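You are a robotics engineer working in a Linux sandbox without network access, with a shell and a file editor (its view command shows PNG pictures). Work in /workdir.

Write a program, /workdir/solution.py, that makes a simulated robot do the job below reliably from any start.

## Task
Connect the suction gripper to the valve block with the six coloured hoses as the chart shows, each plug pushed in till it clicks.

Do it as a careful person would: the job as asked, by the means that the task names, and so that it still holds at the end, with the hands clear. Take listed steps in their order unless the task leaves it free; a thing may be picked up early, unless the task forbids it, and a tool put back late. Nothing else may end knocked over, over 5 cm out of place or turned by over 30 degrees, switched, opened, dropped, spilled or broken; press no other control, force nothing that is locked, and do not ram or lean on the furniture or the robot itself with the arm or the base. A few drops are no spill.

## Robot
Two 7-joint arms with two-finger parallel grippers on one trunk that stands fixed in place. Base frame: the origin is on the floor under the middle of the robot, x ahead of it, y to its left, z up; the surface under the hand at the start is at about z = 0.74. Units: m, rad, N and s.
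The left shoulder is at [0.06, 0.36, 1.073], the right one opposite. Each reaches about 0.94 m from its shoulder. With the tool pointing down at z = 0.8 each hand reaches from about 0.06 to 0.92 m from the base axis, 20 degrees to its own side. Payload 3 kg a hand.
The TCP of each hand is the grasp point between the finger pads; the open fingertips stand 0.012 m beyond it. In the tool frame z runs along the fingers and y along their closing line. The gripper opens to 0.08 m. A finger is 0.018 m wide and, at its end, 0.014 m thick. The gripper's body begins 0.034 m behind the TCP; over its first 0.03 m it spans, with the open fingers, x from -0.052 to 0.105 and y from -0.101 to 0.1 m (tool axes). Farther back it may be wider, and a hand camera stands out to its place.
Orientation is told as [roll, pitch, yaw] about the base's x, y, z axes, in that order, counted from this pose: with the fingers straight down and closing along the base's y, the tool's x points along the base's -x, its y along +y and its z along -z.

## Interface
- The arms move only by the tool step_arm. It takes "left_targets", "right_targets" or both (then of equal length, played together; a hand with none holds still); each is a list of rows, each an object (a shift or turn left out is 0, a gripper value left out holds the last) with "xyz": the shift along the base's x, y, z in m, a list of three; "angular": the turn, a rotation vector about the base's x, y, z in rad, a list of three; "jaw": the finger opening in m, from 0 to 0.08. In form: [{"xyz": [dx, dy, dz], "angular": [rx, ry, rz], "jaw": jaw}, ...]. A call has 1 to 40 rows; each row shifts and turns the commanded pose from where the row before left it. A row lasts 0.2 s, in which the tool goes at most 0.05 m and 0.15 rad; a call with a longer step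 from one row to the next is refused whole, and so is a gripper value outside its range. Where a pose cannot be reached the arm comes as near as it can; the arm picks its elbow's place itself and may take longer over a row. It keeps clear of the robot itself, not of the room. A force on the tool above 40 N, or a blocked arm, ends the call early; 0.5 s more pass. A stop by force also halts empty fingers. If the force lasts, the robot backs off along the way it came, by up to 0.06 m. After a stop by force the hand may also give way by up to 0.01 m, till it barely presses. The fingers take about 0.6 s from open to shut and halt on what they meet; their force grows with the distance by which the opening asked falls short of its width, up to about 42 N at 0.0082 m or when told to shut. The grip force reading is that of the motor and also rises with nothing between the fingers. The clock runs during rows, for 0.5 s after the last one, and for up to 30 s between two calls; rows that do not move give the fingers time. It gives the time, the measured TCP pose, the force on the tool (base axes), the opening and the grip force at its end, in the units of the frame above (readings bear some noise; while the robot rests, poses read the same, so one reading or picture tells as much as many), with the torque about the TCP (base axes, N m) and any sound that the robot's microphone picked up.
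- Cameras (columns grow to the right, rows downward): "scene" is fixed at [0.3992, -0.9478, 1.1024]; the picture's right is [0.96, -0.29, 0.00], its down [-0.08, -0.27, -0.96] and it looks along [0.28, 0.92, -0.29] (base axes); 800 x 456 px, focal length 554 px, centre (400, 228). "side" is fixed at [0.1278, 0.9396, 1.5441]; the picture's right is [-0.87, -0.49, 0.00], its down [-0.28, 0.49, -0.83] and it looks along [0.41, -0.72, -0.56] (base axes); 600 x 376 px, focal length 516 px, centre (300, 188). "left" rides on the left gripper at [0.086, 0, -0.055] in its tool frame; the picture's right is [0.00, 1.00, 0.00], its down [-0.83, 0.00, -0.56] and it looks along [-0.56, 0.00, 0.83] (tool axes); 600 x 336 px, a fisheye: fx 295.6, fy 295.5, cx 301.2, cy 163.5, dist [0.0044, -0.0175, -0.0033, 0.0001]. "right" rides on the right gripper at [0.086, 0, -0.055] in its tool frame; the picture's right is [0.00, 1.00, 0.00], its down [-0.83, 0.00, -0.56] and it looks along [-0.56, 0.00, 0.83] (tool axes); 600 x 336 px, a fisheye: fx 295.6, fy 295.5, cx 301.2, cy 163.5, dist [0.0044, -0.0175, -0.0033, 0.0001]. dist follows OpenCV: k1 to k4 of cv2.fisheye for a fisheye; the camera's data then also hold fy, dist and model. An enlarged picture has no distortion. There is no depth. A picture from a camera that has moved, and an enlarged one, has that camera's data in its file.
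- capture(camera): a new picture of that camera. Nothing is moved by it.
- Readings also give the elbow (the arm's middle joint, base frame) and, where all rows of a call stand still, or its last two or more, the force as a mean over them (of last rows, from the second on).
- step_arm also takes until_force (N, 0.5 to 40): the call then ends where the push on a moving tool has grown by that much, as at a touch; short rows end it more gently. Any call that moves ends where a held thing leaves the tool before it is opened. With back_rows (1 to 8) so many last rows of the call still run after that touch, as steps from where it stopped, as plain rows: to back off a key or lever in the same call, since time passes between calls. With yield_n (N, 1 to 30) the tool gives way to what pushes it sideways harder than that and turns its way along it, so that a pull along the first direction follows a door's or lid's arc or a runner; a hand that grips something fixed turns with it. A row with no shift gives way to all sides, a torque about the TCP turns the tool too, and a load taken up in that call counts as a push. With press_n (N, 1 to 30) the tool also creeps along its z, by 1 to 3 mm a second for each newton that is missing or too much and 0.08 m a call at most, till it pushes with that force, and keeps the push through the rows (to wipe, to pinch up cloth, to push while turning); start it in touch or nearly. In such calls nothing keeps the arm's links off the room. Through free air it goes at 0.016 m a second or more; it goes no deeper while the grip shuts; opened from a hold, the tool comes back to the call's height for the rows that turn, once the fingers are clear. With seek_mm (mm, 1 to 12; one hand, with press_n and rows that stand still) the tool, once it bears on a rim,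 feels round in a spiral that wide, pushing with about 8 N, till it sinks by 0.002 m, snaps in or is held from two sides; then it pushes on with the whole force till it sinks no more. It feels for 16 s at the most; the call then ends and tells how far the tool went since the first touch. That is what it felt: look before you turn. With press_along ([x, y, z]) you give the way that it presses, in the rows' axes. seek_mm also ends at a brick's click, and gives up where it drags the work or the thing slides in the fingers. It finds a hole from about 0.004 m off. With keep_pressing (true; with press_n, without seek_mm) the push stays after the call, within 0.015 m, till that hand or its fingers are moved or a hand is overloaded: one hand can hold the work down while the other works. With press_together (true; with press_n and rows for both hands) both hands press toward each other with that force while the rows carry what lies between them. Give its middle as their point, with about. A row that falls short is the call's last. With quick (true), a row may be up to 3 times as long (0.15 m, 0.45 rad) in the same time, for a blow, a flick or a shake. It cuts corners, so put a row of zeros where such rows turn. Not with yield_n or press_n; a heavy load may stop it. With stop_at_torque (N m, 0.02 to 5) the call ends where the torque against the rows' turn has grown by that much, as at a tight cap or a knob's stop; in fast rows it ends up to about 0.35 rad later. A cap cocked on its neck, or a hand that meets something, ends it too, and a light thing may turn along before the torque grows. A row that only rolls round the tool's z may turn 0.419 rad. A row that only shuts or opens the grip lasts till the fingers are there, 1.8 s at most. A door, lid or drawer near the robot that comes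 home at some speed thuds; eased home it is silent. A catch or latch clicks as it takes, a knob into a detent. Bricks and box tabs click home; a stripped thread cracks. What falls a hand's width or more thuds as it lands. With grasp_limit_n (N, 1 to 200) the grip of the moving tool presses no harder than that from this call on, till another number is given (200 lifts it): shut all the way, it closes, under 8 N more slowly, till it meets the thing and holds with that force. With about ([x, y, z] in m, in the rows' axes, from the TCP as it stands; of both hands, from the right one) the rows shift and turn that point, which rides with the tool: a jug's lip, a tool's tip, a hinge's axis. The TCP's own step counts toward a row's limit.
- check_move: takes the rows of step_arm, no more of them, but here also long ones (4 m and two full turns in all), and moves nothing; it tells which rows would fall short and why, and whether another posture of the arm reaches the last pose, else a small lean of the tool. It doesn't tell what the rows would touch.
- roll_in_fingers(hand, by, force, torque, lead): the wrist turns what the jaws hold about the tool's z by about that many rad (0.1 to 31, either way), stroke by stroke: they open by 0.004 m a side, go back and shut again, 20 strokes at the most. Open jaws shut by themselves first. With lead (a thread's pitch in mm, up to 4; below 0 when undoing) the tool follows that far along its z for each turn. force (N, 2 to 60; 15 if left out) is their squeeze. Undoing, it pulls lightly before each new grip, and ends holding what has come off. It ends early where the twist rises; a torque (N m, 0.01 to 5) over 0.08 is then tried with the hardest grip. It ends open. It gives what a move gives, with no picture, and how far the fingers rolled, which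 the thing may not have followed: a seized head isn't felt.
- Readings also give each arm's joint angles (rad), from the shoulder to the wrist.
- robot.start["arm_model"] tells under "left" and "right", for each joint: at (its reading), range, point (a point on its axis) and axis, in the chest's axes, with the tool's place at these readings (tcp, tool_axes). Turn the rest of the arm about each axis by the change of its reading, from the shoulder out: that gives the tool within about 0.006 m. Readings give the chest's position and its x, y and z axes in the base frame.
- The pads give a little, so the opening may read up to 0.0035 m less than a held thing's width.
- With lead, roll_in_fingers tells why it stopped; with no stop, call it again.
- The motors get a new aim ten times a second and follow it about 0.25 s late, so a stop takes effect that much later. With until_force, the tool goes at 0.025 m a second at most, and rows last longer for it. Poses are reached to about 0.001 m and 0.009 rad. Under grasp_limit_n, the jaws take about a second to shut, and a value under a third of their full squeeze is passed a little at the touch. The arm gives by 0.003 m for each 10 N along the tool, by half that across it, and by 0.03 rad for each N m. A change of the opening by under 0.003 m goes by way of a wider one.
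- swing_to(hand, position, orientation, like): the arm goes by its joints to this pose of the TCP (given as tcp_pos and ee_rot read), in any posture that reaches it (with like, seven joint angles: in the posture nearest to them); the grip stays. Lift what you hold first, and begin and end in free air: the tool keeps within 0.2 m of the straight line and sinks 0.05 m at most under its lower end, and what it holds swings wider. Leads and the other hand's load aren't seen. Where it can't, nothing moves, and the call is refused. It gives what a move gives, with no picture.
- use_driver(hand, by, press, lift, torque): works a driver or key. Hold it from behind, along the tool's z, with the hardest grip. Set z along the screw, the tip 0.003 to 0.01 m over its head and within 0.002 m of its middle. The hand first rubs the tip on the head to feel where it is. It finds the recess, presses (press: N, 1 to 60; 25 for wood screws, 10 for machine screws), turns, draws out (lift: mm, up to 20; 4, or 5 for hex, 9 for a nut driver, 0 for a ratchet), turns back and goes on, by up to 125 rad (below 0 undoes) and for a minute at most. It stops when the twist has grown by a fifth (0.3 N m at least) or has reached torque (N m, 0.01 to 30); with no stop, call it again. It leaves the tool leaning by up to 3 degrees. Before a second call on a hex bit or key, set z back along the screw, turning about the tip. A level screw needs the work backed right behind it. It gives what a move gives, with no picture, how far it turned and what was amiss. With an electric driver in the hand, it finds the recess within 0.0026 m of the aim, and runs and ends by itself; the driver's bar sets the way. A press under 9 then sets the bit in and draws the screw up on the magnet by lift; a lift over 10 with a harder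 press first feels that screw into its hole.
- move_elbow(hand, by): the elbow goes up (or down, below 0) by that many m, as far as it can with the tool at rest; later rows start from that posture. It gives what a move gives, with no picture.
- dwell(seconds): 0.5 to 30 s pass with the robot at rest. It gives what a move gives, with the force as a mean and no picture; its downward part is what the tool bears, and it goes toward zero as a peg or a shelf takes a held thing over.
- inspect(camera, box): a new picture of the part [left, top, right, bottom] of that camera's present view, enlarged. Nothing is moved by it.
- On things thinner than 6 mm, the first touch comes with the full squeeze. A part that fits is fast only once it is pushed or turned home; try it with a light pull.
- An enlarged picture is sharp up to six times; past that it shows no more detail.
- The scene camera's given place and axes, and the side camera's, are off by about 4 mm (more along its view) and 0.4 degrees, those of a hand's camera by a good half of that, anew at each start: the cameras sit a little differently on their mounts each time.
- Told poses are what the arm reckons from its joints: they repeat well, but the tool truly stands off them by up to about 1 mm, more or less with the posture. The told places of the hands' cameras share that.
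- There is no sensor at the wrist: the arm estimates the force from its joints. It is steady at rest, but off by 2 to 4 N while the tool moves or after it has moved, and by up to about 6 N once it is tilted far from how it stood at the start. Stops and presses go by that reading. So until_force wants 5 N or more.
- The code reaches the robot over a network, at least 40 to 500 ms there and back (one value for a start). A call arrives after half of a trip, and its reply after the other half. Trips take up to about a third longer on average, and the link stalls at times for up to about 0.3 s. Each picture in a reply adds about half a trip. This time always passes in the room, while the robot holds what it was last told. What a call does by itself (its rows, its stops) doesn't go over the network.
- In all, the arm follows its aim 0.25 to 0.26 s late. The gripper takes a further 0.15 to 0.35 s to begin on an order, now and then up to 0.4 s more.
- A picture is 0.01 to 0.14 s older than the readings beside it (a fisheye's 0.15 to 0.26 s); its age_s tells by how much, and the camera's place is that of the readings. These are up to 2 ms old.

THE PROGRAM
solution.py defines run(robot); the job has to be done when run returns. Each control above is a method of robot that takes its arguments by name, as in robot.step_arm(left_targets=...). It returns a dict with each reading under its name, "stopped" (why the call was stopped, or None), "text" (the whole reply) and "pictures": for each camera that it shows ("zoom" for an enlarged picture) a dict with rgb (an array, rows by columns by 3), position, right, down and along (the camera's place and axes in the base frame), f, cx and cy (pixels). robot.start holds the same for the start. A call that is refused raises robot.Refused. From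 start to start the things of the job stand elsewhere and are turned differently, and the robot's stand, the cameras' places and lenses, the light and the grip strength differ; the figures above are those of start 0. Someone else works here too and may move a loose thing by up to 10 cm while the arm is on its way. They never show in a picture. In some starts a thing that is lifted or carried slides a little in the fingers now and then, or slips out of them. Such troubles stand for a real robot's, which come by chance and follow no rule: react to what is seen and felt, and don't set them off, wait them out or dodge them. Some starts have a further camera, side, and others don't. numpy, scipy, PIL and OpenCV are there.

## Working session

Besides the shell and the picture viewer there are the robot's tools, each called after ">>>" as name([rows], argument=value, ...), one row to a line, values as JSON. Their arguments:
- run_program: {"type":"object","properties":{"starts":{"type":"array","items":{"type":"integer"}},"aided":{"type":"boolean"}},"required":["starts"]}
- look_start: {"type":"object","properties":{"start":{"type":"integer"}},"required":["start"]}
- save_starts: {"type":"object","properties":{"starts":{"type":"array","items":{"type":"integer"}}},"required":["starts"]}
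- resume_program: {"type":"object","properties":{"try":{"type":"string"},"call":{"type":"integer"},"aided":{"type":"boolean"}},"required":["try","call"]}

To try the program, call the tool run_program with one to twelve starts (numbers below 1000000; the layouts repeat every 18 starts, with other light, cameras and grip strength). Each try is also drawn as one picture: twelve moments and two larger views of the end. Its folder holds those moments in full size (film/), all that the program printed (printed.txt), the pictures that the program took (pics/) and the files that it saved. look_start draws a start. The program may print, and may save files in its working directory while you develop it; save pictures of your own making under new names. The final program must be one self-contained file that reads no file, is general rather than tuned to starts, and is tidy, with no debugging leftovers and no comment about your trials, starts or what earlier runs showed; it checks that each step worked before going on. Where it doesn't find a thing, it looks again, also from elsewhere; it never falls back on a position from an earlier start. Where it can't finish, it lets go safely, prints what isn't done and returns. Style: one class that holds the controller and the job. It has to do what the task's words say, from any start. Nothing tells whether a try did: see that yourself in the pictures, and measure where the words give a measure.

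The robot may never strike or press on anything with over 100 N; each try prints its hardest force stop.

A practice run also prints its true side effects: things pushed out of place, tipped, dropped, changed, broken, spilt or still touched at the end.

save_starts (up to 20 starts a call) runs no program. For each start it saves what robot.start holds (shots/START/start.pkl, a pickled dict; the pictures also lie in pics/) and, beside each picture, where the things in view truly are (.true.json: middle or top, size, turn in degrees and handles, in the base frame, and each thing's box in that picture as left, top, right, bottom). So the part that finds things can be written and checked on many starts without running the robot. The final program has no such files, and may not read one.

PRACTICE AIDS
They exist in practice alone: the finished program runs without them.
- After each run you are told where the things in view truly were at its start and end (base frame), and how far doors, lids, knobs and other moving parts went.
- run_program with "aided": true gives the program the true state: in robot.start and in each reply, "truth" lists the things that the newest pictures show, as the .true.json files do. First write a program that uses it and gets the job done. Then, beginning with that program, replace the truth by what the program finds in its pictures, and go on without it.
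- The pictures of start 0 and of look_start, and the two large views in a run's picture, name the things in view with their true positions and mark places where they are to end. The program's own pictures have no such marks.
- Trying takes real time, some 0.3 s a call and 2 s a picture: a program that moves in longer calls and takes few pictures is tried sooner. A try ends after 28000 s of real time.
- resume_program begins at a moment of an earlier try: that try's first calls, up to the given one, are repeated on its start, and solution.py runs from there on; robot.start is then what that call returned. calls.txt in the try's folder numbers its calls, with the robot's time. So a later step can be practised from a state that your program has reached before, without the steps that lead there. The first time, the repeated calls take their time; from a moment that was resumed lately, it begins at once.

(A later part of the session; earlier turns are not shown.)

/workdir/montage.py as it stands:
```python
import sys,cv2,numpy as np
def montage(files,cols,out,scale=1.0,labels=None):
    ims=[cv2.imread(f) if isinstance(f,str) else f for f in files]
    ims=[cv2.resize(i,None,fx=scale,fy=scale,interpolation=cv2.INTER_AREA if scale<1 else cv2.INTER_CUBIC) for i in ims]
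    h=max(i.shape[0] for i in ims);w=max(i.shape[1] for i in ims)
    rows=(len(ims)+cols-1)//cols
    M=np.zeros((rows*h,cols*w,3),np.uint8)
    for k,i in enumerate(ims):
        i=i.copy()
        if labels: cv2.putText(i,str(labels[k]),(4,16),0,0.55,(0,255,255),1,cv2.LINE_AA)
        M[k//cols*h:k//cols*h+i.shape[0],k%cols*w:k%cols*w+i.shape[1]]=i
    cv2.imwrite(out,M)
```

>>> run_program(starts=[0,3,5,6])

```text
start 0: the program ran to its end; ended at 738 s after 349 calls; force stops 1, the hardest at 56 N; side effects: green hose a on the floor; green hose b on the floor; picture: runs/008_start0/film.png
truly, at the start (base frame, m): blue hose middle [0.671, -0.115, 0.743]; blue hose plug middle [0.652, 0.196, 0.747], turned -176.0 degrees; blue hose plug middle [0.692, -0.426, 0.747], turned -170.0 degrees; red hose middle [0.569, 0.025, 0.743]; red hose plug middle [0.572, 0.337, 0.747], turned 179.0 degrees; red hose plug middle [0.566, -0.286, 0.747], turned 179.0 degrees; yellow hose middle [0.693, -0.051, 0.743]; yellow hose plug middle [0.685, 0.261, 0.747], turned -179.0 degrees; yellow hose plug middle [0.72, -0.361, 0.747], turned -170.0 degrees; green hose middle [0.615, -0.155, 0.744]; green hose plug middle [0.602, 0.156, 0.747], turned -177.0 degrees; green hose plug middle [0.623, -0.466, 0.747], turned -178.0 degrees; black hose middle [0.735, -0.095, 0.743]; black hose plug middle [0.74, 0.217, 0.747], turned 179.0 degrees; black hose plug middle [0.73, -0.406, 0.747], turned 179.0 degrees; orange hose middle [0.631, 0.024, 0.743]
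truly, at the end (base frame, m): blue hose middle [0.509, -0.256, 0.608]; blue hose plug middle [0.47, -0.249, 0.322], turned -123.0 degrees; blue hose plug middle [0.692, -0.263, 0.75], turned -82.0 degrees; red hose middle [0.628, 0.026, 0.756]; red hose plug middle [0.764, 0.212, 0.776], turned 90.0 degrees; red hose plug middle [0.764, -0.16, 0.776], turned -90.0 degrees; yellow hose middle [0.662, -0.077, 0.757]; yellow hose plug middle [0.761, 0.173, 0.776], turned 92.0 degrees; yellow hose plug middle [0.763, -0.312, 0.776], turned -92.0 degrees; green hose middle [0.494, -0.526, 0.005]; green hose plug middle [0.461, -0.473, 0.007], turned 67.0 degrees; green hose plug middle [0.466, -0.326, 0.009], turned 158.0 degrees; black hose middle [0.648, -0.119, 0.757]; black hose plug middle [0.762, 0.098, 0.776], turned 91.0 degrees; black hose plug middle [0.763, -0.35, 0.776], turned -91.0 degrees; orange hose middle [0.621, -0.104, 0.756]
Trying again: a move was stopped: stopped in row 18 (right hand): the force on the tool passed its limit at 56 N (the readings are from after the stop); the commanded pose is now the measured one.
Trying again: the plugs of the green hose could not be got at.
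Trying again: no loose hose was found that can be taken.
Trying again: no loose hose was found that can be taken.
Trying again: no loose hose was found that can be taken.
Not connected: green, blue.
clock 737.9 wall 1797

start 3: the program ran to its end; ended at 788 s after 316 calls; force stops 0; side effects: blue hose a on the floor; blue hose b on the floor; red hose a on the floor; red hose b on the floor; black hose a on the floor; black hose b on the floor; picture: runs/008_start3/film.png
truly, at the start (base frame, m): blue hose middle [0.697, -0.139, 0.744]; blue hose plug middle [0.721, 0.162, 0.747], turned 157.0 degrees; blue hose plug middle [0.718, -0.448, 0.747], turned 178.0 degrees; red hose middle [0.542, 0.088, 0.743]; red hose plug middle [0.55, 0.399, 0.747], turned 179.0 degrees; red hose plug middle [0.525, -0.223, 0.747], turned 173.0 degrees; yellow hose middle [0.722, 0.074, 0.745]; yellow hose plug middle [0.738, 0.384, 0.747], turned -178.0 degrees; yellow hose plug middle [0.641, -0.22, 0.747], turned 150.0 degrees; green hose middle [0.566, 0.001, 0.743]; green hose plug middle [0.592, 0.311, 0.747], turned 175.0 degrees; green hose plug middle [0.538, -0.309, 0.747], turned 172.0 degrees; black hose middle [0.666, -0.07, 0.743]; black hose plug middle [0.662, 0.241, 0.747], turned 179.0 degrees; black hose plug middle [0.676, -0.382, 0.747], turned -179.0 degrees; orange hose middle [0.662, -0.01, 0.748]
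truly, at the end (base frame, m): blue hose middle [0.524, -0.405, 0.003]; blue hose plug middle [0.447, -0.44, 0.007], turned -113.0 degrees; blue hose plug middle [0.301, -0.377, 0.007], turned 96.0 degrees; red hose middle [0.529, -0.571, 0.009]; red hose plug middle [0.424, -0.487, 0.007], turned -174.0 degrees; red hose plug middle [0.429, -0.451, 0.007], turned 77.0 degrees; yellow hose middle [0.671, -0.068, 0.755]; yellow hose plug middle [0.764, 0.174, 0.776], turned 91.0 degrees; yellow hose plug middle [0.764, -0.312, 0.776], turned -92.0 degrees; green hose middle [0.622, -0.033, 0.756]; green hose plug middle [0.764, 0.136, 0.776], turned 90.0 degrees; green hose plug middle [0.764, -0.198, 0.776], turned -90.0 degrees; black hose middle [0.533, 0.357, 0.006]; black hose plug middle [0.322, 0.321, 0.007], turned 73.0 degrees; black hose plug middle [0.44, 0.403, 0.007], turned -65.0 degrees; orange hose middle [0.623, -0.108, 0.754]
Trying again: the plugs of the blue hose could not be got at.
Trying again: the plugs of the black hose could not be got at.
Trying again: the plugs of the red hose could not be got at.
Trying again: no loose hose was found that can be taken.
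Trying again: no loose hose was found that can be taken.
Trying again: no loose hose was found that can be taken.
Not connected: red, blue, black.
clock 787.5 wall 1706

start 5: the program ran to its end; ended at 734 s after 336 calls; force stops 0; side effects: yellow hose a on the floor; yellow hose b on the floor; black hose a on the floor; black hose b on the floor; picture: runs/008_start5/film.png
truly, at the start (base frame, m): blue hose middle [0.657, -0.072, 0.744]; blue hose plug middle [0.594, 0.229, 0.747], turned -160.0 degrees; blue hose plug middle [0.658, -0.381, 0.747], turned 179.0 degrees; red hose middle [0.556, -0.057, 0.743]; red hose plug middle [0.557, 0.255, 0.747], turned 180.0 degrees; red hose plug middle [0.555, -0.368, 0.747], turned 180.0 degrees; yellow hose middle [0.69, 0.098, 0.743]; yellow hose plug middle [0.655, 0.406, 0.747], turned -176.0 degrees; yellow hose plug middle [0.701, -0.212, 0.747], turned -177.0 degrees; green hose middle [0.603, -0.12, 0.743]; green hose plug middle [0.591, 0.192, 0.747], turned -175.0 degrees; green hose plug middle [0.614, -0.431, 0.747], turned -178.0 degrees; black hose middle [0.719, -0.052, 0.743]; black hose plug middle [0.729, 0.26, 0.747], turned 178.0 degrees; black hose plug middle [0.709, -0.363, 0.747], turned 178.0 degrees; orange hose middle [0.664, 0.061, 0.744]
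truly, at the end (base frame, m): blue hose middle [0.668, 0.008, 0.754]; blue hose plug middle [0.764, 0.249, 0.776], turned 91.0 degrees; blue hose plug middle [0.764, -0.236, 0.776], turned -91.0 degrees; red hose middle [0.628, 0.022, 0.757]; red hose plug middle [0.764, 0.212, 0.776], turned 90.0 degrees; red hose plug middle [0.764, -0.16, 0.776], turned -90.0 degrees; yellow hose middle [0.485, 0.465, 0.004]; yellow hose plug middle [0.292, 0.393, 0.009], turned 135.0 degrees; yellow hose plug middle [0.43, 0.357, 0.007], turned -81.0 degrees; green hose middle [0.628, -0.035, 0.754]; green hose plug middle [0.764, 0.135, 0.776], turned 91.0 degrees; green hose plug middle [0.764, -0.198, 0.776], turned -91.0 degrees; black hose middle [0.492, -0.566, 0.004]; black hose plug middle [0.481, -0.465, 0.007], turned -109.0 degrees; black hose plug middle [0.332, -0.427, 0.008], turned 27.0 degrees; orange hose middle [0.632, -0.118, 0.756]
Trying again: the plugs of the yellow hose could not be got at.
Trying again: the plugs of the black hose could not be got at.
Trying again: no loose hose was found that can be taken.
Trying again: no loose hose was found that can be taken.
Trying again: no loose hose was found that can be taken.
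Not connected: yellow, black.
clock 733.9 wall 1642

start 6: the program crashed; ended at 970 s after 363 calls; force stops 0; side effects: blue hose a on the floor; blue hose b on the floor; green hose b is still touched; green hose is still touched; picture: runs/008_start6/film.png
truly, at the start (base frame, m): blue hose middle [0.67, -0.083, 0.743]; blue hose plug middle [0.662, 0.229, 0.747], turned -178.0 degrees; blue hose plug middle [0.679, -0.394, 0.747], turned -178.0 degrees; red hose middle [0.573, 0.052, 0.743]; red hose plug middle [0.593, 0.362, 0.747], turned 177.0 degrees; red hose plug middle [0.55, -0.259, 0.747], turned 176.0 degrees; yellow hose middle [0.742, 0.033, 0.744]; yellow hose plug middle [0.778, 0.342, 0.747], turned -7.0 degrees; yellow hose plug middle [0.702, -0.276, 0.747], turned -8.0 degrees; green hose middle [0.605, -0.151, 0.744]; green hose plug middle [0.556, 0.155, 0.747], turned -163.0 degrees; green hose plug middle [0.636, -0.461, 0.747], turned -175.0 degrees; black hose middle [0.733, 0.007, 0.744]; black hose plug middle [0.728, 0.315, 0.747], turned 171.0 degrees; black hose plug middle [0.722, -0.299, 0.747], turned 165.0 degrees; orange hose middle [0.614, -0.068, 0.744]
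truly, at the end (base frame, m): blue hose middle [0.503, 0.468, 0.008]; blue hose plug middle [0.306, 0.364, 0.007], turned 145.0 degrees; blue hose plug middle [0.472, 0.392, 0.007], turned 97.0 degrees; red hose middle [0.575, 0.051, 0.743]; red hose plug middle [0.592, 0.361, 0.747], turned 178.0 degrees; red hose plug middle [0.527, -0.256, 0.747], turned 168.0 degrees; yellow hose middle [0.665, -0.07, 0.759]; yellow hose plug middle [0.764, 0.173, 0.776], turned -90.0 degrees; yellow hose plug middle [0.762, -0.312, 0.776], turned 89.0 degrees; green hose middle [0.634, -0.001, 0.893]; green hose plug middle [0.662, 0.05, 0.779], turned 131.0 degrees; green hose plug middle [0.636, -0.274, 0.924], turned -176.0 degrees; black hose middle [0.659, -0.124, 0.755]; black hose plug middle [0.764, 0.098, 0.776], turned 89.0 degrees; black hose plug middle [0.763, -0.35, 0.776], turned -90.0 degrees; orange hose middle [0.66, -0.07, 0.834]
Trying again: the plugs of the blue hose could not be got at.
Trying again: the orange plug in the left hand did not click.
clock 969.8 wall 2258
Traceback (most recent call last):
  File "solution.py", line 1283, in run
    try: job.run()
         ~~~~~~~^^
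  File "solution.py", line 1197, in run
    self.connect(colour, ends)
    ~~~~~~~~~~~~^^^^^^^^^^^^^^
  File "solution.py", line 1138, in connect
    self.lay_out(hand, afresh=behind)
    ~~~~~~~~~~~~^^^^^^^^^^^^^^^^^^^^^
  File "solution.py", line 1238, in w
    try: r = f(*a, **k)
             ~^^^^^^^^^
  File "solution.py", line 1050, in lay_out
    self.follow({name: paths[name] + laying[name] for name in laying}, pace=0.025)
    ~~~~~~~~~~~^^^^^^^^^^^^^^^^^^^^^^^^^^^^^^^^^^^^^^^^^^^^^^^^^^^^^^^^^^^^^^^^^^^
  File "solution.py", line 832, in follow
    if self.step(rows, **options):
       ~~~~~~~~~^^^^^^^^^^^^^^^^^
  File "solution.py", line 809, in step
    self.reply = self.robot.step_arm(**{hand + "_targets": rows[hand] for hand in rows}, **options)
                 ~~~~~~~~~~~~~~~~~~~^^^^^^^^^^^^^^^^^^^^^^^^^^^^^^^^^^^^^^^^^^^^^^^^^^^^^^^^^^^^^^^
  File "solution.py", line 1249, in f
    _C[0] += 1; r = getattr(s.r, n)(**k)
                    ~~~~~~~~~~~~~~~^^^^^
Refused: row 1 steps farther than a row can; nothing moved
```

```bash
cd /workdir
cat > hl <<'E'
#!/bin/bash
# high-level log: hl run start [t0 t1]
awk -v a=${3:-0} -v b=${4:-99999} '{ if ($1+0>0) t=$1+0; if (t>=a && t<=b) print }' /workdir/runs/$1_start$2/log.txt | grep -v "^ *[0-9.]* *#\|changed by as much\|  ends\|^ *[0-9.]* *m[0-9]*_map\|fit_ports\|letters\|chart\|blocks" | sed 's/np.float[0-9]*//g; s/array//g; s/  */ /g; s/\[ /[/g' | cut -c1-${W:-190}
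E
chmod +x hl; ./hl 008 5 0 330
```

```text
 16.5 NEXT blue call 15 m001_next.jpg
 16.5 take {'l': 'blue hose [0.618 0.149 0.752 -1.317 0. ] d=0.083 jaw=0.014 c=1.33', 'r': 'blue READY [0.657 -0.374 0.755 -1.588 0.26 ] d=0.008 jaw=0.026 c=0.03'}
 26.5 close l blue hose [0.62 0.155 0.752 -1.323 0. ] d=0.077 jaw=0.015 c=1.31 None m002_close.jpg
 34.6 gripped l 0.0039
 34.6 close r blue READY [0.658 -0.376 0.755 -1.615 0.26 ] d=0.008 jaw=0.026 c=0.03 1.5 m003_close.jpg
 41.5 gripped r 0.0121
 41.5 lay_out left {'afresh': False}
 41.5 laying {'l': ([0.593, 0.332, 0.772, -1.571, 0. ]), 'r': ([0.593, -0.128, 0.82 , -1.571, 0.26 ])}
 59.1 take {'l': 'blue plug [0.551 0.399 0.752 -0.815 0. ] d=0.008 jaw=0.026 c=1.03'}
 64.6 close l blue plug [0.554 0.398 0.752 -0.804 0. ] d=0.008 jaw=0.026 c=1.03 1.6 m005_close.jpg
 71.6 gripped l 0.0125
 71.6 lay_out left {'afresh': False}
 71.6 laying {'l': ([0.593, 0.401, 0.773, -1.571, 0. ]), 'r': ([0.593, -0.118, 0.82 , -1.571, 0.26 ])}
 88.7 take {'l': 'blue READY [0.573 0.462 0.755 1.976 0.26 ] d=0.008 jaw=0.026 c=0.03'}
 96.0 close l blue READY [0.575 0.465 0.755 1.982 0.26 ] d=0.008 jaw=0.026 c=0.03 1.43 m007_close.jpg
 104.1 gripped l 0.0125
 104.1 carry_to_ports blue 
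 112.4 push_in l blue seat [0.7493 0.2495 0.7828 0.0044 0.26 ]
 ['heard: snap']
 127.5 push_in r blue seat [0.7503 -0.2366 0.7827 -0.0016 0.26 ]
 142.7 NEXT green call 69 m008_next.jpg
 142.7 take {'l': 'green READY [0.59 0.181 0.755 1.63 0.26 ] d=0.008 jaw=0.026 c=0.03', 'r': 'green READY [0.612 -0.424 0.755 -1.529 0.26 ] d=0.008 jaw=0.026 c=0.03'}
 152.5 close l green READY [0.592 0.186 0.755 1.631 0.26 ] d=0.008 jaw=0.024 c=0.03 1.43 m009_close.jpg
 161.3 gripped l 0.0125
 161.3 close r green READY [0.612 -0.425 0.755 -1.542 0.26 ] d=0.008 jaw=0.026 c=0.03 1.48 m010_close.jpg
 169.2 gripped r 0.0121
 169.2 carry_to_ports green 
 176.6 push_in l green seat [0.7498 0.1355 0.7835 0.0044 0.26 ]
 ['heard: snap']
 190.7 push_in r green seat [0.7504 -0.1986 0.7837 -0.0016 0.26 ]
 ['heard: snap']
 205.9 NEXT yellow call 97 m011_next.jpg
 205.9 take {'l': 'yellow READY [0.653 0.398 0.755 1.651 0.26 ] d=0.008 jaw=0.026 c=0.03'}
 215.1 close l yellow READY [0.654 0.401 0.755 1.652 0.26 ] d=0.008 jaw=0.026 c=0.03 1.14 m012_close.jpg
 222.1 gripped l 0.0125
 229.2 lay_out left {'afresh': True}
 229.2 laying {'l': ([0.633, 0.401, 0.774, 1.571, 0.26 ])}
 ['heard: thud, thud, thud']
 260.7 put_down 
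 275.3 NEXT black call 125 m015_next.jpg
 275.3 take {'r': 'black hose [0.718 -0.1 0.752 -1.464 0. ] d=0.264 jaw=0.017 c=2.05'}
 286.9 close r black hose [0.722 -0.094 0.752 -1.456 0. ] d=0.270 jaw=0.017 c=2.08 None m016_close.jpg
 295.2 gripped r 0.0035
 295.2 lay_out right {'afresh': False}
 295.2 laying {'r': ([0.633, -0.241, 0.772, -1.571, 0. ])}
 321.1 take {'r': 'black READY [0.58 -0.498 0.755 -1.855 0.26 ] d=0.008 jaw=0.026 c=0.03'}
 328.8 close r black READY [0.58 -0.498 0.755 -1.89 0.26 ] d=0.008 jaw=0.026 c=0.03 1.53 m018_close.jpg
```

```bash
cd /workdir; python -c "
from montage import montage; import glob
d='runs/008_start5/'
f=[glob.glob(d+'m%03d*'%k)[0] for k in (1,4,6,8,11,13,15,17)]
montage(f,2,'v/a.png',0.9,[x[-14:] for x in f])"; awk '$1>195 && $1<262' runs/008_start5/log.txt | grep '#' | cut -c1-170 | tail -22
```

```text
 197.6     #92 r n=17 {'until_force': 17} [0.7576, -0.1981, 0.7838] [-0.003, -0.253, -0.007] err [-4.8  0.6  0.1] F [-12.8, -0.3, 3.9] w 0.0121
 200.0     #93 r n=1  [0.7576, -0.1982, 0.7838] [-0.003, -0.253, -0.007] err [-4.8  0.5  0.1] F [-1.1, 0.5, -0.5] w 0.0242
 201.6     #94 r n=5  [0.7615, -0.1983, 0.89] [-0.007, -0.262, -0.007] err [-0.9  0.4  0. ] F [-1.6, -0.4, 2.4] w 0.0242
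 205.9     #95 l n=14  [0.4993, 0.1983, 1.035] [0.0, 0.002, -0.003] err [ 0.1 -1.2  0. ] F [2.5, 0.9, -0.5] w 0.0796
 205.9     #95 r n=14  [0.4991, -0.3003, 1.0348] [-0.002, -0.003, -0.003] err [-0.1  0.2 -0.2] F [-1.7, 2.3, -0.5] w 0.0796
 215.1     #98 l n=23  [0.6528, 0.3975, 0.8137] [-0.004, -0.258, 1.653] err [ 0.1 -0.1 -1. ] F [-0.8, -0.7, -0.4] w 0.0261
 216.5     #100 l n=2  [0.6543, 0.4003, 0.7941] [-0.004, -0.258, 1.653] err [-0.1 -0.3 -0.6] F [-0.5, 1.1, 1.0] w 0.0261
 217.8     #101 l n=3  [0.6544, 0.4004, 0.7747] [-0.004, -0.258, 1.653] err [-0.  -0.2 -0. ] F [-0.4, 1.3, -0.4] w 0.0261
 220.8     #102 l n=12 {'until_force': 8} [0.6544, 0.4003, 0.7542] [-0.004, -0.258, 1.653] err [-0.  -0.3 -0.5] F [0.8, -0.2, 1.1] w 0.0261
 222.1     #103 l n=1  [0.6544, 0.4003, 0.7542] [-0.004, -0.258, 1.653] err [-0.  -0.3 -0.5] F [0.6, -0.2, 1.0] w 0.0125
 223.6     #104 r n=4  [0.4991, -0.3001, 1.0347] [-0.002, -0.003, -0.003] err [-0.1  0.4 -0.3] F [-1.4, -0.4, 1.1] w 0.0796
 225.9     #106 r n=4  [0.4991, -0.3001, 1.0347] [-0.002, -0.003, -0.003] err [-0.1  0.4 -0.3] F [-1.6, -0.4, 1.2] w 0.0796
 229.2     #108 r n=12  [0.623, -0.4698, 1.0342] [-0.005, 0.201, 0.0] err [-0.2  0.7 -0.8] F [-2.5, -2.7, 0.3] w 0.0796
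 232.6     #110 r n=8  [0.4986, -0.4998, 1.0347] [-0.007, 0.0, 0.002] err [-0.6  0.7 -0.3] F [-0.3, 3.4, 1.1] w 0.0796
 241.3     #111 l n=40  [0.4856, 0.236, 1.3326] [0.0, -0.26, 1.615] err [0.3 0.8 0.6] F [-0.1, 2.5, 0.7] w 0.0121
 249.9     #112 l n=40  [0.5355, 0.2708, 0.991] [-0.002, -0.255, 1.572] err [ 0.1  1.1 -0.3] F [-0.4, -0.6, -0.3] w 0.0125
 254.8     #113 l n=21  [0.6324, 0.4042, 0.7739] [0.0, -0.253, 1.572] err [-0.8  2.7 -0.3] F [0.3, -0.1, 2.3] w 0.0125
 256.9     #114 l n=7 {'until_force': 8} [0.6333, 0.4036, 0.7573] [0.0, -0.255, 1.572] err [0.1 2.1 0.1] F [0.3, -0.7, 0.8] w 0.0125
 258.4     #115 l n=1  [0.6326, 0.4037, 0.7569] [-0.004, -0.26, 1.573] err [-0.6  2.2 -0.3] F [1.0, -2.0, 0.3] w 0.0218
 260.7     #116 l n=5  [0.6326, 0.4031, 0.8894] [0.0, -0.26, 1.567] err [-0.6  1.6 -0.6] F [0.0, 0.0, -0.6] w 0.0242
```

View /workdir/v/a.png

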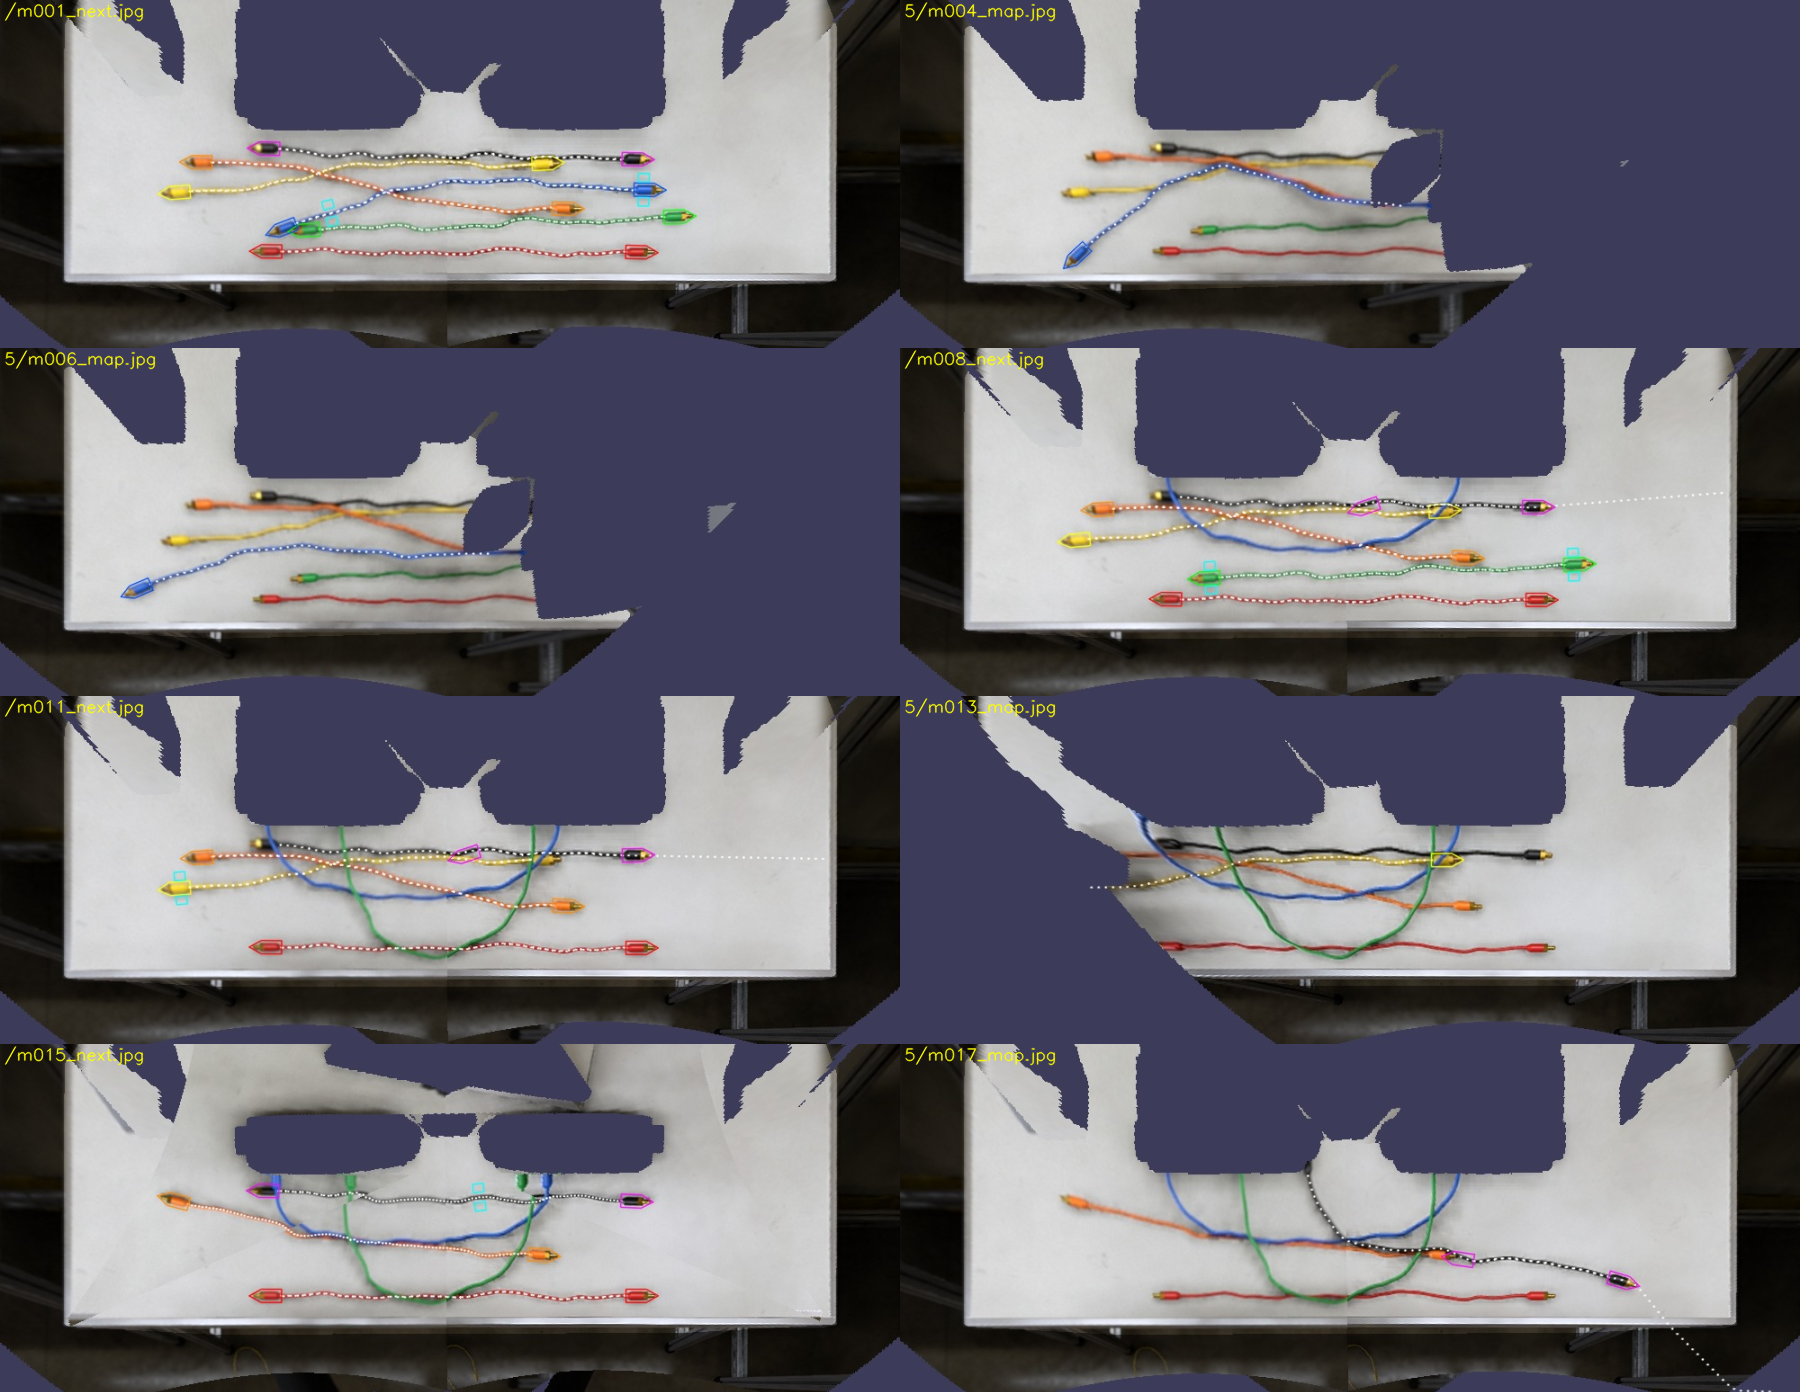

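View /workdir/runs/008_start5/film.png

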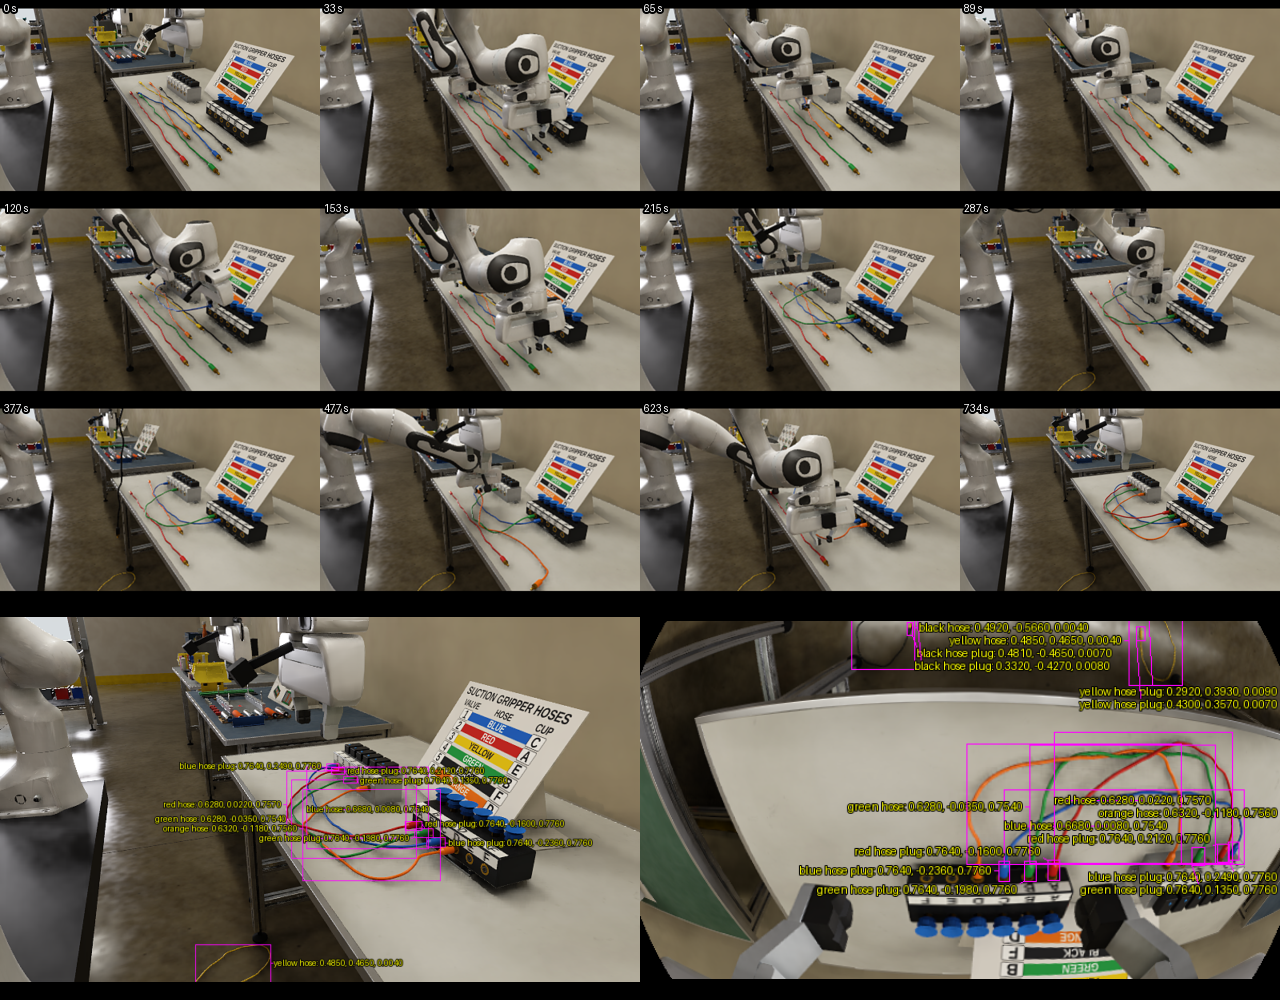

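```bash
cd /workdir
W=150 ./hl 008 0 0 560 | grep -v "gripped\|snap\|carry_to\|push_in\| close [lr] [a-z]" 
```

```text
 15.3 NEXT yellow call 15 m001_next.jpg
 15.3 take {'l': 'yellow hose [0.687 -0.013 0.752 1.631 0. ] d=0.276 jaw=0.014 c=2.10'}
 31.5 lay_out left {'afresh': False}
 31.5 laying {'l': ([0.635, 0.151, 0.773, 1.571, 0. ])}
 54.9 take {'l': 'yellow READY [0.614 0.43 0.755 1.452 0.26 ] d=0.008 jaw=0.026 c=0.03', 'r': 'yellow hose [0.718 0.052 0.752 0.753 0. ] d=0.108 jaw=0
 76.8 lay_out right {'afresh': False}
 76.8 laying {'r': ([0.575, -0.316, 0.772, -1.571, 0. ]), 'l': ([0.575, 0.114, 0.82 , 1.571, 0.26 ])}
 97.8 take {'r': 'yellow READY [0.594 -0.469 0.755 -1.115 0.26 ] d=0.008 jaw=0.022 c=0.63'}
 110.7 MISSED r None
 115.0 take {'r': 'yellow hose [0.581 -0.438 0.752 -1.096 0. ] d=0.042 jaw=0.017 c=1.17'}
 128.2 lay_out right {'afresh': False}
 128.2 laying {'r': ([0.575, -0.408, 0.772, -1.571, 0. ]), 'l': ([0.575, 0.083, 0.82 , 1.571, 0.26 ])}
 ['heard: thud']
 144.2 take {'r': 'yellow READY [0.6 -0.502 0.755 -1.151 0.26 ] d=0.008 jaw=0.023 c=0.15'}
 194.2 NEXT black call 95 m012_next.jpg
 194.2 take {'l': 'black hose [0.736 -0.011 0.752 1.598 0. ] d=0.228 jaw=0.017 c=1.91'}
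 211.0 lay_out left {'afresh': False}
 211.0 laying {'l': ([0.635, 0.243, 0.773, 1.571, 0. ])}
 234.3 take {'l': 'black READY [0.66 0.46 0.755 1.416 0.26 ] d=0.008 jaw=0.026 c=0.03', 'r': 'black READY [0.704 -0.132 0.755 -1.266 0.26 ] d=0.008 ja
 256.4 lay_out right {'afresh': False}
 256.4 laying {'r': ([0.575, -0.408, 0.772, -1.571, 0. ]), 'l': ([0.575, 0.083, 0.82 , 1.571, 0.26 ])}
 274.8 take {'r': 'black READY [0.571 -0.486 0.755 -1.976 0.26 ] d=0.008 jaw=0.026 c=0.03'}
 324.9 NEXT blue call 152 m019_next.jpg
 324.9 take {'l': 'blue READY [0.663 0.187 0.755 1.571 0.26 ] d=0.008 jaw=0.026 c=0.03'}
 342.7 take {'r': 'blue hose [0.672 -0.102 0.754 -1.596 0.2 ] d=0.324 jaw=0.013 c=2.97'}
 358.1 lay_out right {'afresh': False}
 358.1 laying {'r': ([0.595, -0.126, 0.774, -1.571, 0.2 ]), 'l': ([0.595, 0.164, 0.82 , 1.571, 0.26 ])}
 ['the left forearm leant on something, up to 13 N', 'stopped in row 18 (right hand): the force on the tool passed its limit at 56 N (the readings are
 363.1 !! lay_out a move was stopped: stopped in row 18 (right hand): the force on the tool passed its limit at 56 N (the readings are from after the 
 363.1 put_down 
 363.1 lay_down left 
 ['the left forearm leant on something, up to 8 N']
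 372.3 lay_out right 
 372.3 laying {'r': ([0.579, -0.256, 0.774, -1.134, 0.2 ])}
 392.3 NEXT green call 180 m023_next.jpg
 392.3 take {'l': 'green hose [0.613 0.039 0.752 1.655 0. ] d=0.113 jaw=0.013 c=1.93', 'r': 'green READY [0.625 -0.458 0.755 -1.521 0.26 ] d=0.008 jaw
 408.4 MISSED l None
 421.3 take {'l': 'green hose [0.612 0.039 0.752 1.654 0. ] d=0.113 jaw=0.013 c=3.43'}
 435.5 MISSED l None
 440.7 take {'l': 'green hose [0.612 0.064 0.752 1.552 0. ] d=0.089 jaw=0.013 c=3.96'}
 455.2 MISSED l None
 465.6 lay_out right {'afresh': True}
 465.6 laying {'r': ([0.635, -0.561, 0.775, -1.571, 0.26 ])}
 ['heard: thud']
 ['heard: thud']
 496.4 put_down 
 511.1 NEXT orange call 233 m032_next.jpg
 511.1 take {'l': 'orange READY [0.62 0.325 0.755 1.567 0.26 ] d=0.008 jaw=0.026 c=0.03', 'r': 'orange READY [0.608 -0.275 0.755 -1.694 0.26 ] d=0.008
```

```bash
cd /workdir; W=150 ./hl 008 6 640 999 | grep -v "gripped" | tail -32; grep -A14 "push_in l orange" runs/008_start6/log.txt | cut -c1-200; grep -c "press_n" runs/008_start*/log.txt;  grep -c "snap" runs/008_start*/log.txt; grep -c "push_in [lr] [a-z]* seat" runs/008_start*/log.txt
```

```text
 691.2 push_in l orange seat [0.7508 0.0595 0.7827 -0.0003 0.26 ]
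 ['the left tool went since the first touch: [0.0103, 0.0004, -0.0023]', 'stopped in row 3 (left hand): it sank and bears again, or is held from two s
 ['the left tool went since the first touch: [0.0088, 0.0002, -0.0005]', 'stopped in row 3 (left hand): it sank and bears again, or is held from two s
 725.3 !! push_in the orange plug in the left hand did not click
 725.3 put_down 
 725.3 lay_down left 
 736.4 lay_out right 
 736.4 laying {'r': ([0.634, -0.542, 0.775, -1.571, 0.26 ])}
 772.8 NEXT orange call 287 m038_next.jpg
 772.8 take {'l': 'orange hose [0.666 -0.009 0.752 1.332 0. ] d=0.077 jaw=0.014 c=1.31', 'r': 'orange READY [0.637 -0.537 0.755 -1.546 0.26 ] d=0.008 
 786.5 close l orange hose [0.672 0.008 0.752 1.378 0. ] d=0.059 jaw=0.016 c=1.24 None m039_close.jpg
 796.9 close r orange READY [0.638 -0.541 0.755 -1.542 0.26 ] d=0.008 jaw=0.026 c=0.03 1.51 m040_close.jpg
 806.5 lay_out left {'afresh': False}
 806.5 laying {'l': ([0.634, 0.391, 0.772, 1.571, 0. ]), 'r': ([0.634, -0.085, 0.82 , -1.571, 0.26 ])}
 831.6 take {'l': 'orange READY [0.65 0.25 0.755 1.529 0.26 ] d=0.008 jaw=0.026 c=0.03'}
 840.1 close l orange READY [0.651 0.256 0.755 1.503 0.26 ] d=0.008 jaw=0.026 c=0.03 1.48 m042_close.jpg
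 848.6 carry_to_ports orange 
 856.1 push_in l orange seat [0.7508 0.0595 0.7832 -0.0003 0.26 ]
 ['heard: snap']
 873.8 push_in r orange seat [0.7512 -0.2733 0.7836 0.002 0.26 ]
 900.1 NEXT green call 335 m043_next.jpg
 900.1 take {'l': 'green hose [0.571 0.107 0.752 -1.297 0. ] d=0.048 jaw=0.017 c=1.19', 'r': 'green READY [0.637 -0.451 0.755 -1.436 0.26 ] d=0.008 ja
 912.2 close l None None m044_close.jpg
 912.2 close r green READY [0.638 -0.455 0.755 -1.441 0.26 ] d=0.008 jaw=0.026 c=0.03 1.46 m045_close.jpg
 927.3 take {'l': 'green hose [0.591 0.025 0.752 -1.25 0. ] d=0.132 jaw=0.014 c=1.53'}
 934.0 close l green hose [0.593 0.026 0.752 -1.297 0. ] d=0.132 jaw=0.014 c=1.72 None m047_close.jpg
 943.7 MISSED l None
 948.6 take {'l': 'green hose [0.593 -0.041 0.752 -1.521 0. ] d=0.198 jaw=0.015 c=1.79'}
 955.8 close l green hose [0.596 -0.046 0.752 -1.45 0. ] d=0.204 jaw=0.015 c=1.81 None m049_close.jpg
 965.4 lay_out left {'afresh': False}
 965.4 laying {'l': ([0.654, 0.247, 0.772, -1.571, 0. ]), 'r': ([0.634, -0.107, 0.82 , -1.571, 0.26 ])}
 969.8 END wall 2258
 691.2 push_in l orange seat [ 0.7508  0.0595  0.7827 -0.0003  0.26  ]
 692.9     #257 l n=4  [0.7306, 0.0593, 0.8036] [-0.002, -0.26, 0.0] err [-0.2 -0.2  0.9] F [1.7, -0.6, -1.1] w 0.0125
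 694.4     #258 l n=3  [0.7307, 0.0593, 0.7831] [-0.002, -0.26, 0.0] err [-0.1 -0.2  0.4] F [3.1, 0.9, -0.9] w 0.0125
 698.5     #259 l n=18 {'until_force': 17} [0.7525, 0.0594, 0.7818] [0.002, -0.253, 0.002] err [-10.3  -0.1  -0.9] F [-2.1, 1.0, 0.2] w 0.0125
            ['stopped in row 16 (left hand): the force on the tool changed by as much as was asked; the commanded pose now l']
 700.2     #260 l n=4  [0.7318, 0.0593, 0.7833] [-0.002, -0.257, 0.002] err [ 1.  -0.1  1.5] F [0.0, -0.3, 0.4] w 0.0125
 701.5     #261 l n=2  [0.7316, 0.0593, 0.7839] [-0.005, -0.265, -0.007] err [ 0.8 -0.2  1.2] F [0.3, 0.6, -0.1] w 0.0125
 702.8     #262 l n=2  [0.7309, 0.0599, 0.7829] [0.007, -0.26, 0.0] err [0.1 0.4 0.2] F [0.4, 0.8, 0.2] w 0.0125
 706.5     #263 l n=13 {'until_force': 6} [0.7524, 0.0591, 0.7817] [0.007, -0.26, 0.0] err [-2.4 -0.4 -1. ] F [-0.6, 1.4, 0.6] w 0.0125
            ['stopped in row 13 (left hand): the force on the tool changed by as much as was asked; the commanded pose now l']
 713.2     #264 l n=3 {'press_n': 20, 'seek_mm': 6} [0.7631, 0.0597, 0.7795] [0.011, -0.218, -0.002] err [10.7  0.6 -2.2] F [-2.3, 1.0, -1.0] w 0.0125
            ['the left tool went since the first touch: [0.0103, 0.0004, -0.0023]', 'stopped in row 3 (left hand): it sank and bears again, or is held from two sides; the commanded pose is now th']
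 715.1     #265 l n=5  [0.7307, 0.0602, 0.7792] [0.0, -0.223, 0.0] err [-0.1  0.5 -0.3] F [2.3, -0.4, -0.9] w 0.0125
 716.4     #266 l n=2  [0.7313, 0.0598, 0.7826] [0.003, -0.26, 0.0] err [ 0.5  0.3 -0.1] F [1.2, 0.7, -2.1] w 0.0125
 720.0     #267 l n=13 {'until_force': 6} [0.753, 0.0594, 0.781] [0.002, -0.264, 0.0] err [-1.8 -0.1 -1.7] F [-4.6, 0.9, -2.2] w 0.0125
--
 856.1 push_in l orange seat [ 0.7508  0.0595  0.7832 -0.0003  0.26  ]
 857.8     #315 l n=4  [0.7308, 0.0598, 0.8031] [0.004, -0.265, 0.002] err [-0.   0.3 -0.1] F [0.6, -1.1, 0.0] w 0.0123
 859.3     #316 l n=3  [0.7309, 0.0587, 0.7825] [0.004, -0.265, 0.0] err [ 0.1 -0.8 -0.7] F [1.9, 0.3, -0.4] w 0.0125
 860.6     #317 l n=2  [0.7314, 0.0601, 0.7837] [-0.002, -0.255, -0.007] err [0.6 0.6 0.5] F [2.3, 0.0, -1.8] w 0.0125
 865.1     #318 l n=18 {'until_force': 17} [0.7587, 0.0599, 0.7839] [-0.002, -0.253, -0.005] err [-4.1  0.4  0.7] F [-13.9, 2.6, 3.9] w 0.0125
            ['heard: snap']
 867.4     #319 l n=1  [0.7587, 0.0599, 0.7839] [-0.002, -0.253, -0.004] err [-4.1  0.4  0.7] F [0.7, 1.1, 0.2] w 0.0243
 869.3     #320 l n=5  [0.7629, 0.0599, 0.8904] [-0.003, -0.258, -0.003] err [0.1 0.4 0.4] F [2.0, 1.2, 0.5] w 0.0243
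 873.8     #321 l n=18  [0.5012, 0.4003, 1.0361] [-0.009, 0.0, -0.007] err [0.8 0.2 1.1] F [-0.4, -0.2, -1.1] w 0.0243
 873.8 push_in r orange seat [ 0.7512 -0.2733  0.7836  0.002   0.26  ]
 875.5     #322 r n=4  [0.7311, -0.2724, 0.8034] [-0.003, -0.26, 0.004] err [-0.1  1.  -0.2] F [-0.4, 2.6, 2.3] w 0.0125
 877.0     #323 r n=3  [0.7312, -0.2733, 0.7836] [-0.002, -0.26, 0.002] err [ 0.   0.1 -0. ] F [0.2, 1.4, 1.3] w 0.0125
 881.4     #324 r n=17 {'until_force': 17} [0.7582, -0.2739, 0.7841] [-0.007, -0.25, -0.002] err [-5.  -0.6  0.5] F [-0.2, 0.5, 1.2] w 0.0126
            ['heard: snap', 'stopped in row 17 (right hand): the force on the tool changed by as much as was asked; the commanded pose now ']
 882.9     #325 r n=1  [0.7582, -0.2738, 0.7841] [-0.007, -0.25, -0.002] err [0.  0.1 0. ] F [0.1, 0.9, 1.9] w 0.0237
runs/008_start0/log.txt:2
runs/008_start3/log.txt:0
runs/008_start5/log.txt:3
runs/008_start6/log.txt:4
runs/008_start0/log.txt:8
runs/008_start3/log.txt:6
runs/008_start5/log.txt:8
runs/008_start6/log.txt:6
runs/008_start0/log.txt:8
runs/008_start3/log.txt:6
runs/008_start5/log.txt:8
runs/008_start6/log.txt:7
```

```bash
cd /workdir; awk '$1>357 && $1<373 || /leant/' runs/008_start0/log.txt | cut -c1-170 | head -12; cat > pushes.py <<'E'
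import re,sys,glob,numpy as np
for f in sorted(sum((glob.glob(f'runs/{a}*/log.txt') for a in sys.argv[1:]),[])):
    L=open(f).read().split('\n'); out=[]
    for i,l in enumerate(L):
        m=re.search(r'push_in (.) (\w+) seat \[(.*)\]',l)
        if not m: continue
        seat=np.array(m[3].split(),float); s=m[1]+m[2][:3]
        for j in range(i+1,min(i+45,len(L))):
            x=L[j]
            if '!!' in x: s+=' FAIL'; break
            if "until_force': 17" in x or 'press_n' in x:
                p=np.array(re.search(r'\} \[(.*?)\]',x)[1].split(','),float); s+=(' S' if 'press_n' in x else ' ')+'%.0f,%.1f,%.1f'%tuple(1e3*(p-seat[:3]))
            if 'snap' in x: break
        out.append(s)
    print(f.split('/')[1],' | '.join(out))
E
python pushes.py 008
```

```text
 358.1     #167 r n=1  [0.675, -0.1022, 0.7541] [0.002, -0.205, -1.609] err [0.1 0.  0.6] F [-0.2, 0.3, 0.8] w 0.0037
 358.1 gripped r 0.0037
 358.1 lay_out right {'afresh': False}
 358.1 laying {'r': array([ 0.595, -0.126,  0.774, -1.571,  0.2  ]), 'l': array([0.595, 0.164, 0.82 , 1.571, 0.26 ])}
 363.1     #168 l n=39  [0.6035, 0.0816, 0.9966] [-0.005, -0.262, 1.571] err [  8.2 -82.5 176.6] F [5.1, -12.3, -6.7] w 0.0121
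 363.1     #168 r n=39  [0.6082, -0.1802, 0.9965] [0.009, -0.18, -1.576] err [ 12.9 -54.3 222.4] F [6.7, 11.6, -8.3] w 0.0037
            ['the left forearm leant on something, up to 13 N', 'stopped in row 18 (right hand): the force on the tool passed its limit at 56 N (the readings are from aft
 363.1   !! lay_out a move was stopped: stopped in row 18 (right hand): the force on the tool passed its limit at 56 N (the readings are from after the stop); the command
 363.1 put_down 
 363.1 lay_down left 
 366.8     #169 l n=15  [0.6076, 0.0763, 0.8014] [-0.014, -0.239, 1.565] err [ 4.1 -5.3 12.8] F [4.5, -24.1, 17.8] w 0.0124
            ['the left forearm leant on something, up to 8 N']
008_start0 lyel 5,-0.1,0.5 | ryel 6,-0.5,0.6 | lbla 6,0.0,0.0 | rbla 4,-0.3,0.5 | lora 7,-0.4,0.7 | rora 6,-0.3,0.5 | lred 4,-0.1,-0.4 S6,0.0,0.3 | rred 2,-0.2,-0.6 S6,-0.3,1.6
008_start3 lyel 8,-0.7,1.4 | ryel 6,-1.0,0.6 | lgre 8,-0.7,0.5 | rgre 7,-0.9,0.6 | lora 6,-1.0,0.6 | rora 7,-0.8,-0.1
008_start5 lblu 9,-0.1,0.7 | rblu 8,0.3,0.4 | lgre 9,-0.4,0.4 | rgre 7,0.5,0.1 | lora 5,-0.3,0.2 S4,-1.0,4.1 S8,-0.3,3.0 | rora -2,0.1,1.5 S9,0.3,1.4 | lred 8,-0.5,0.7 | rred 8,0.0,1.0
008_start6 lyel 7,0.1,0.4 | ryel 5,-0.7,-0.2 | lbla 6,0.3,0.4 | rbla 1,-0.7,-2.3 S4,-0.7,-0.1 S7,-1.3,3.7 | lora 2,-0.1,-0.9 S12,0.2,-3.2 S12,0.1,-2.7 FAIL | lora 8,0.4,0.7 | rora 7,-0.6,0.5
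```

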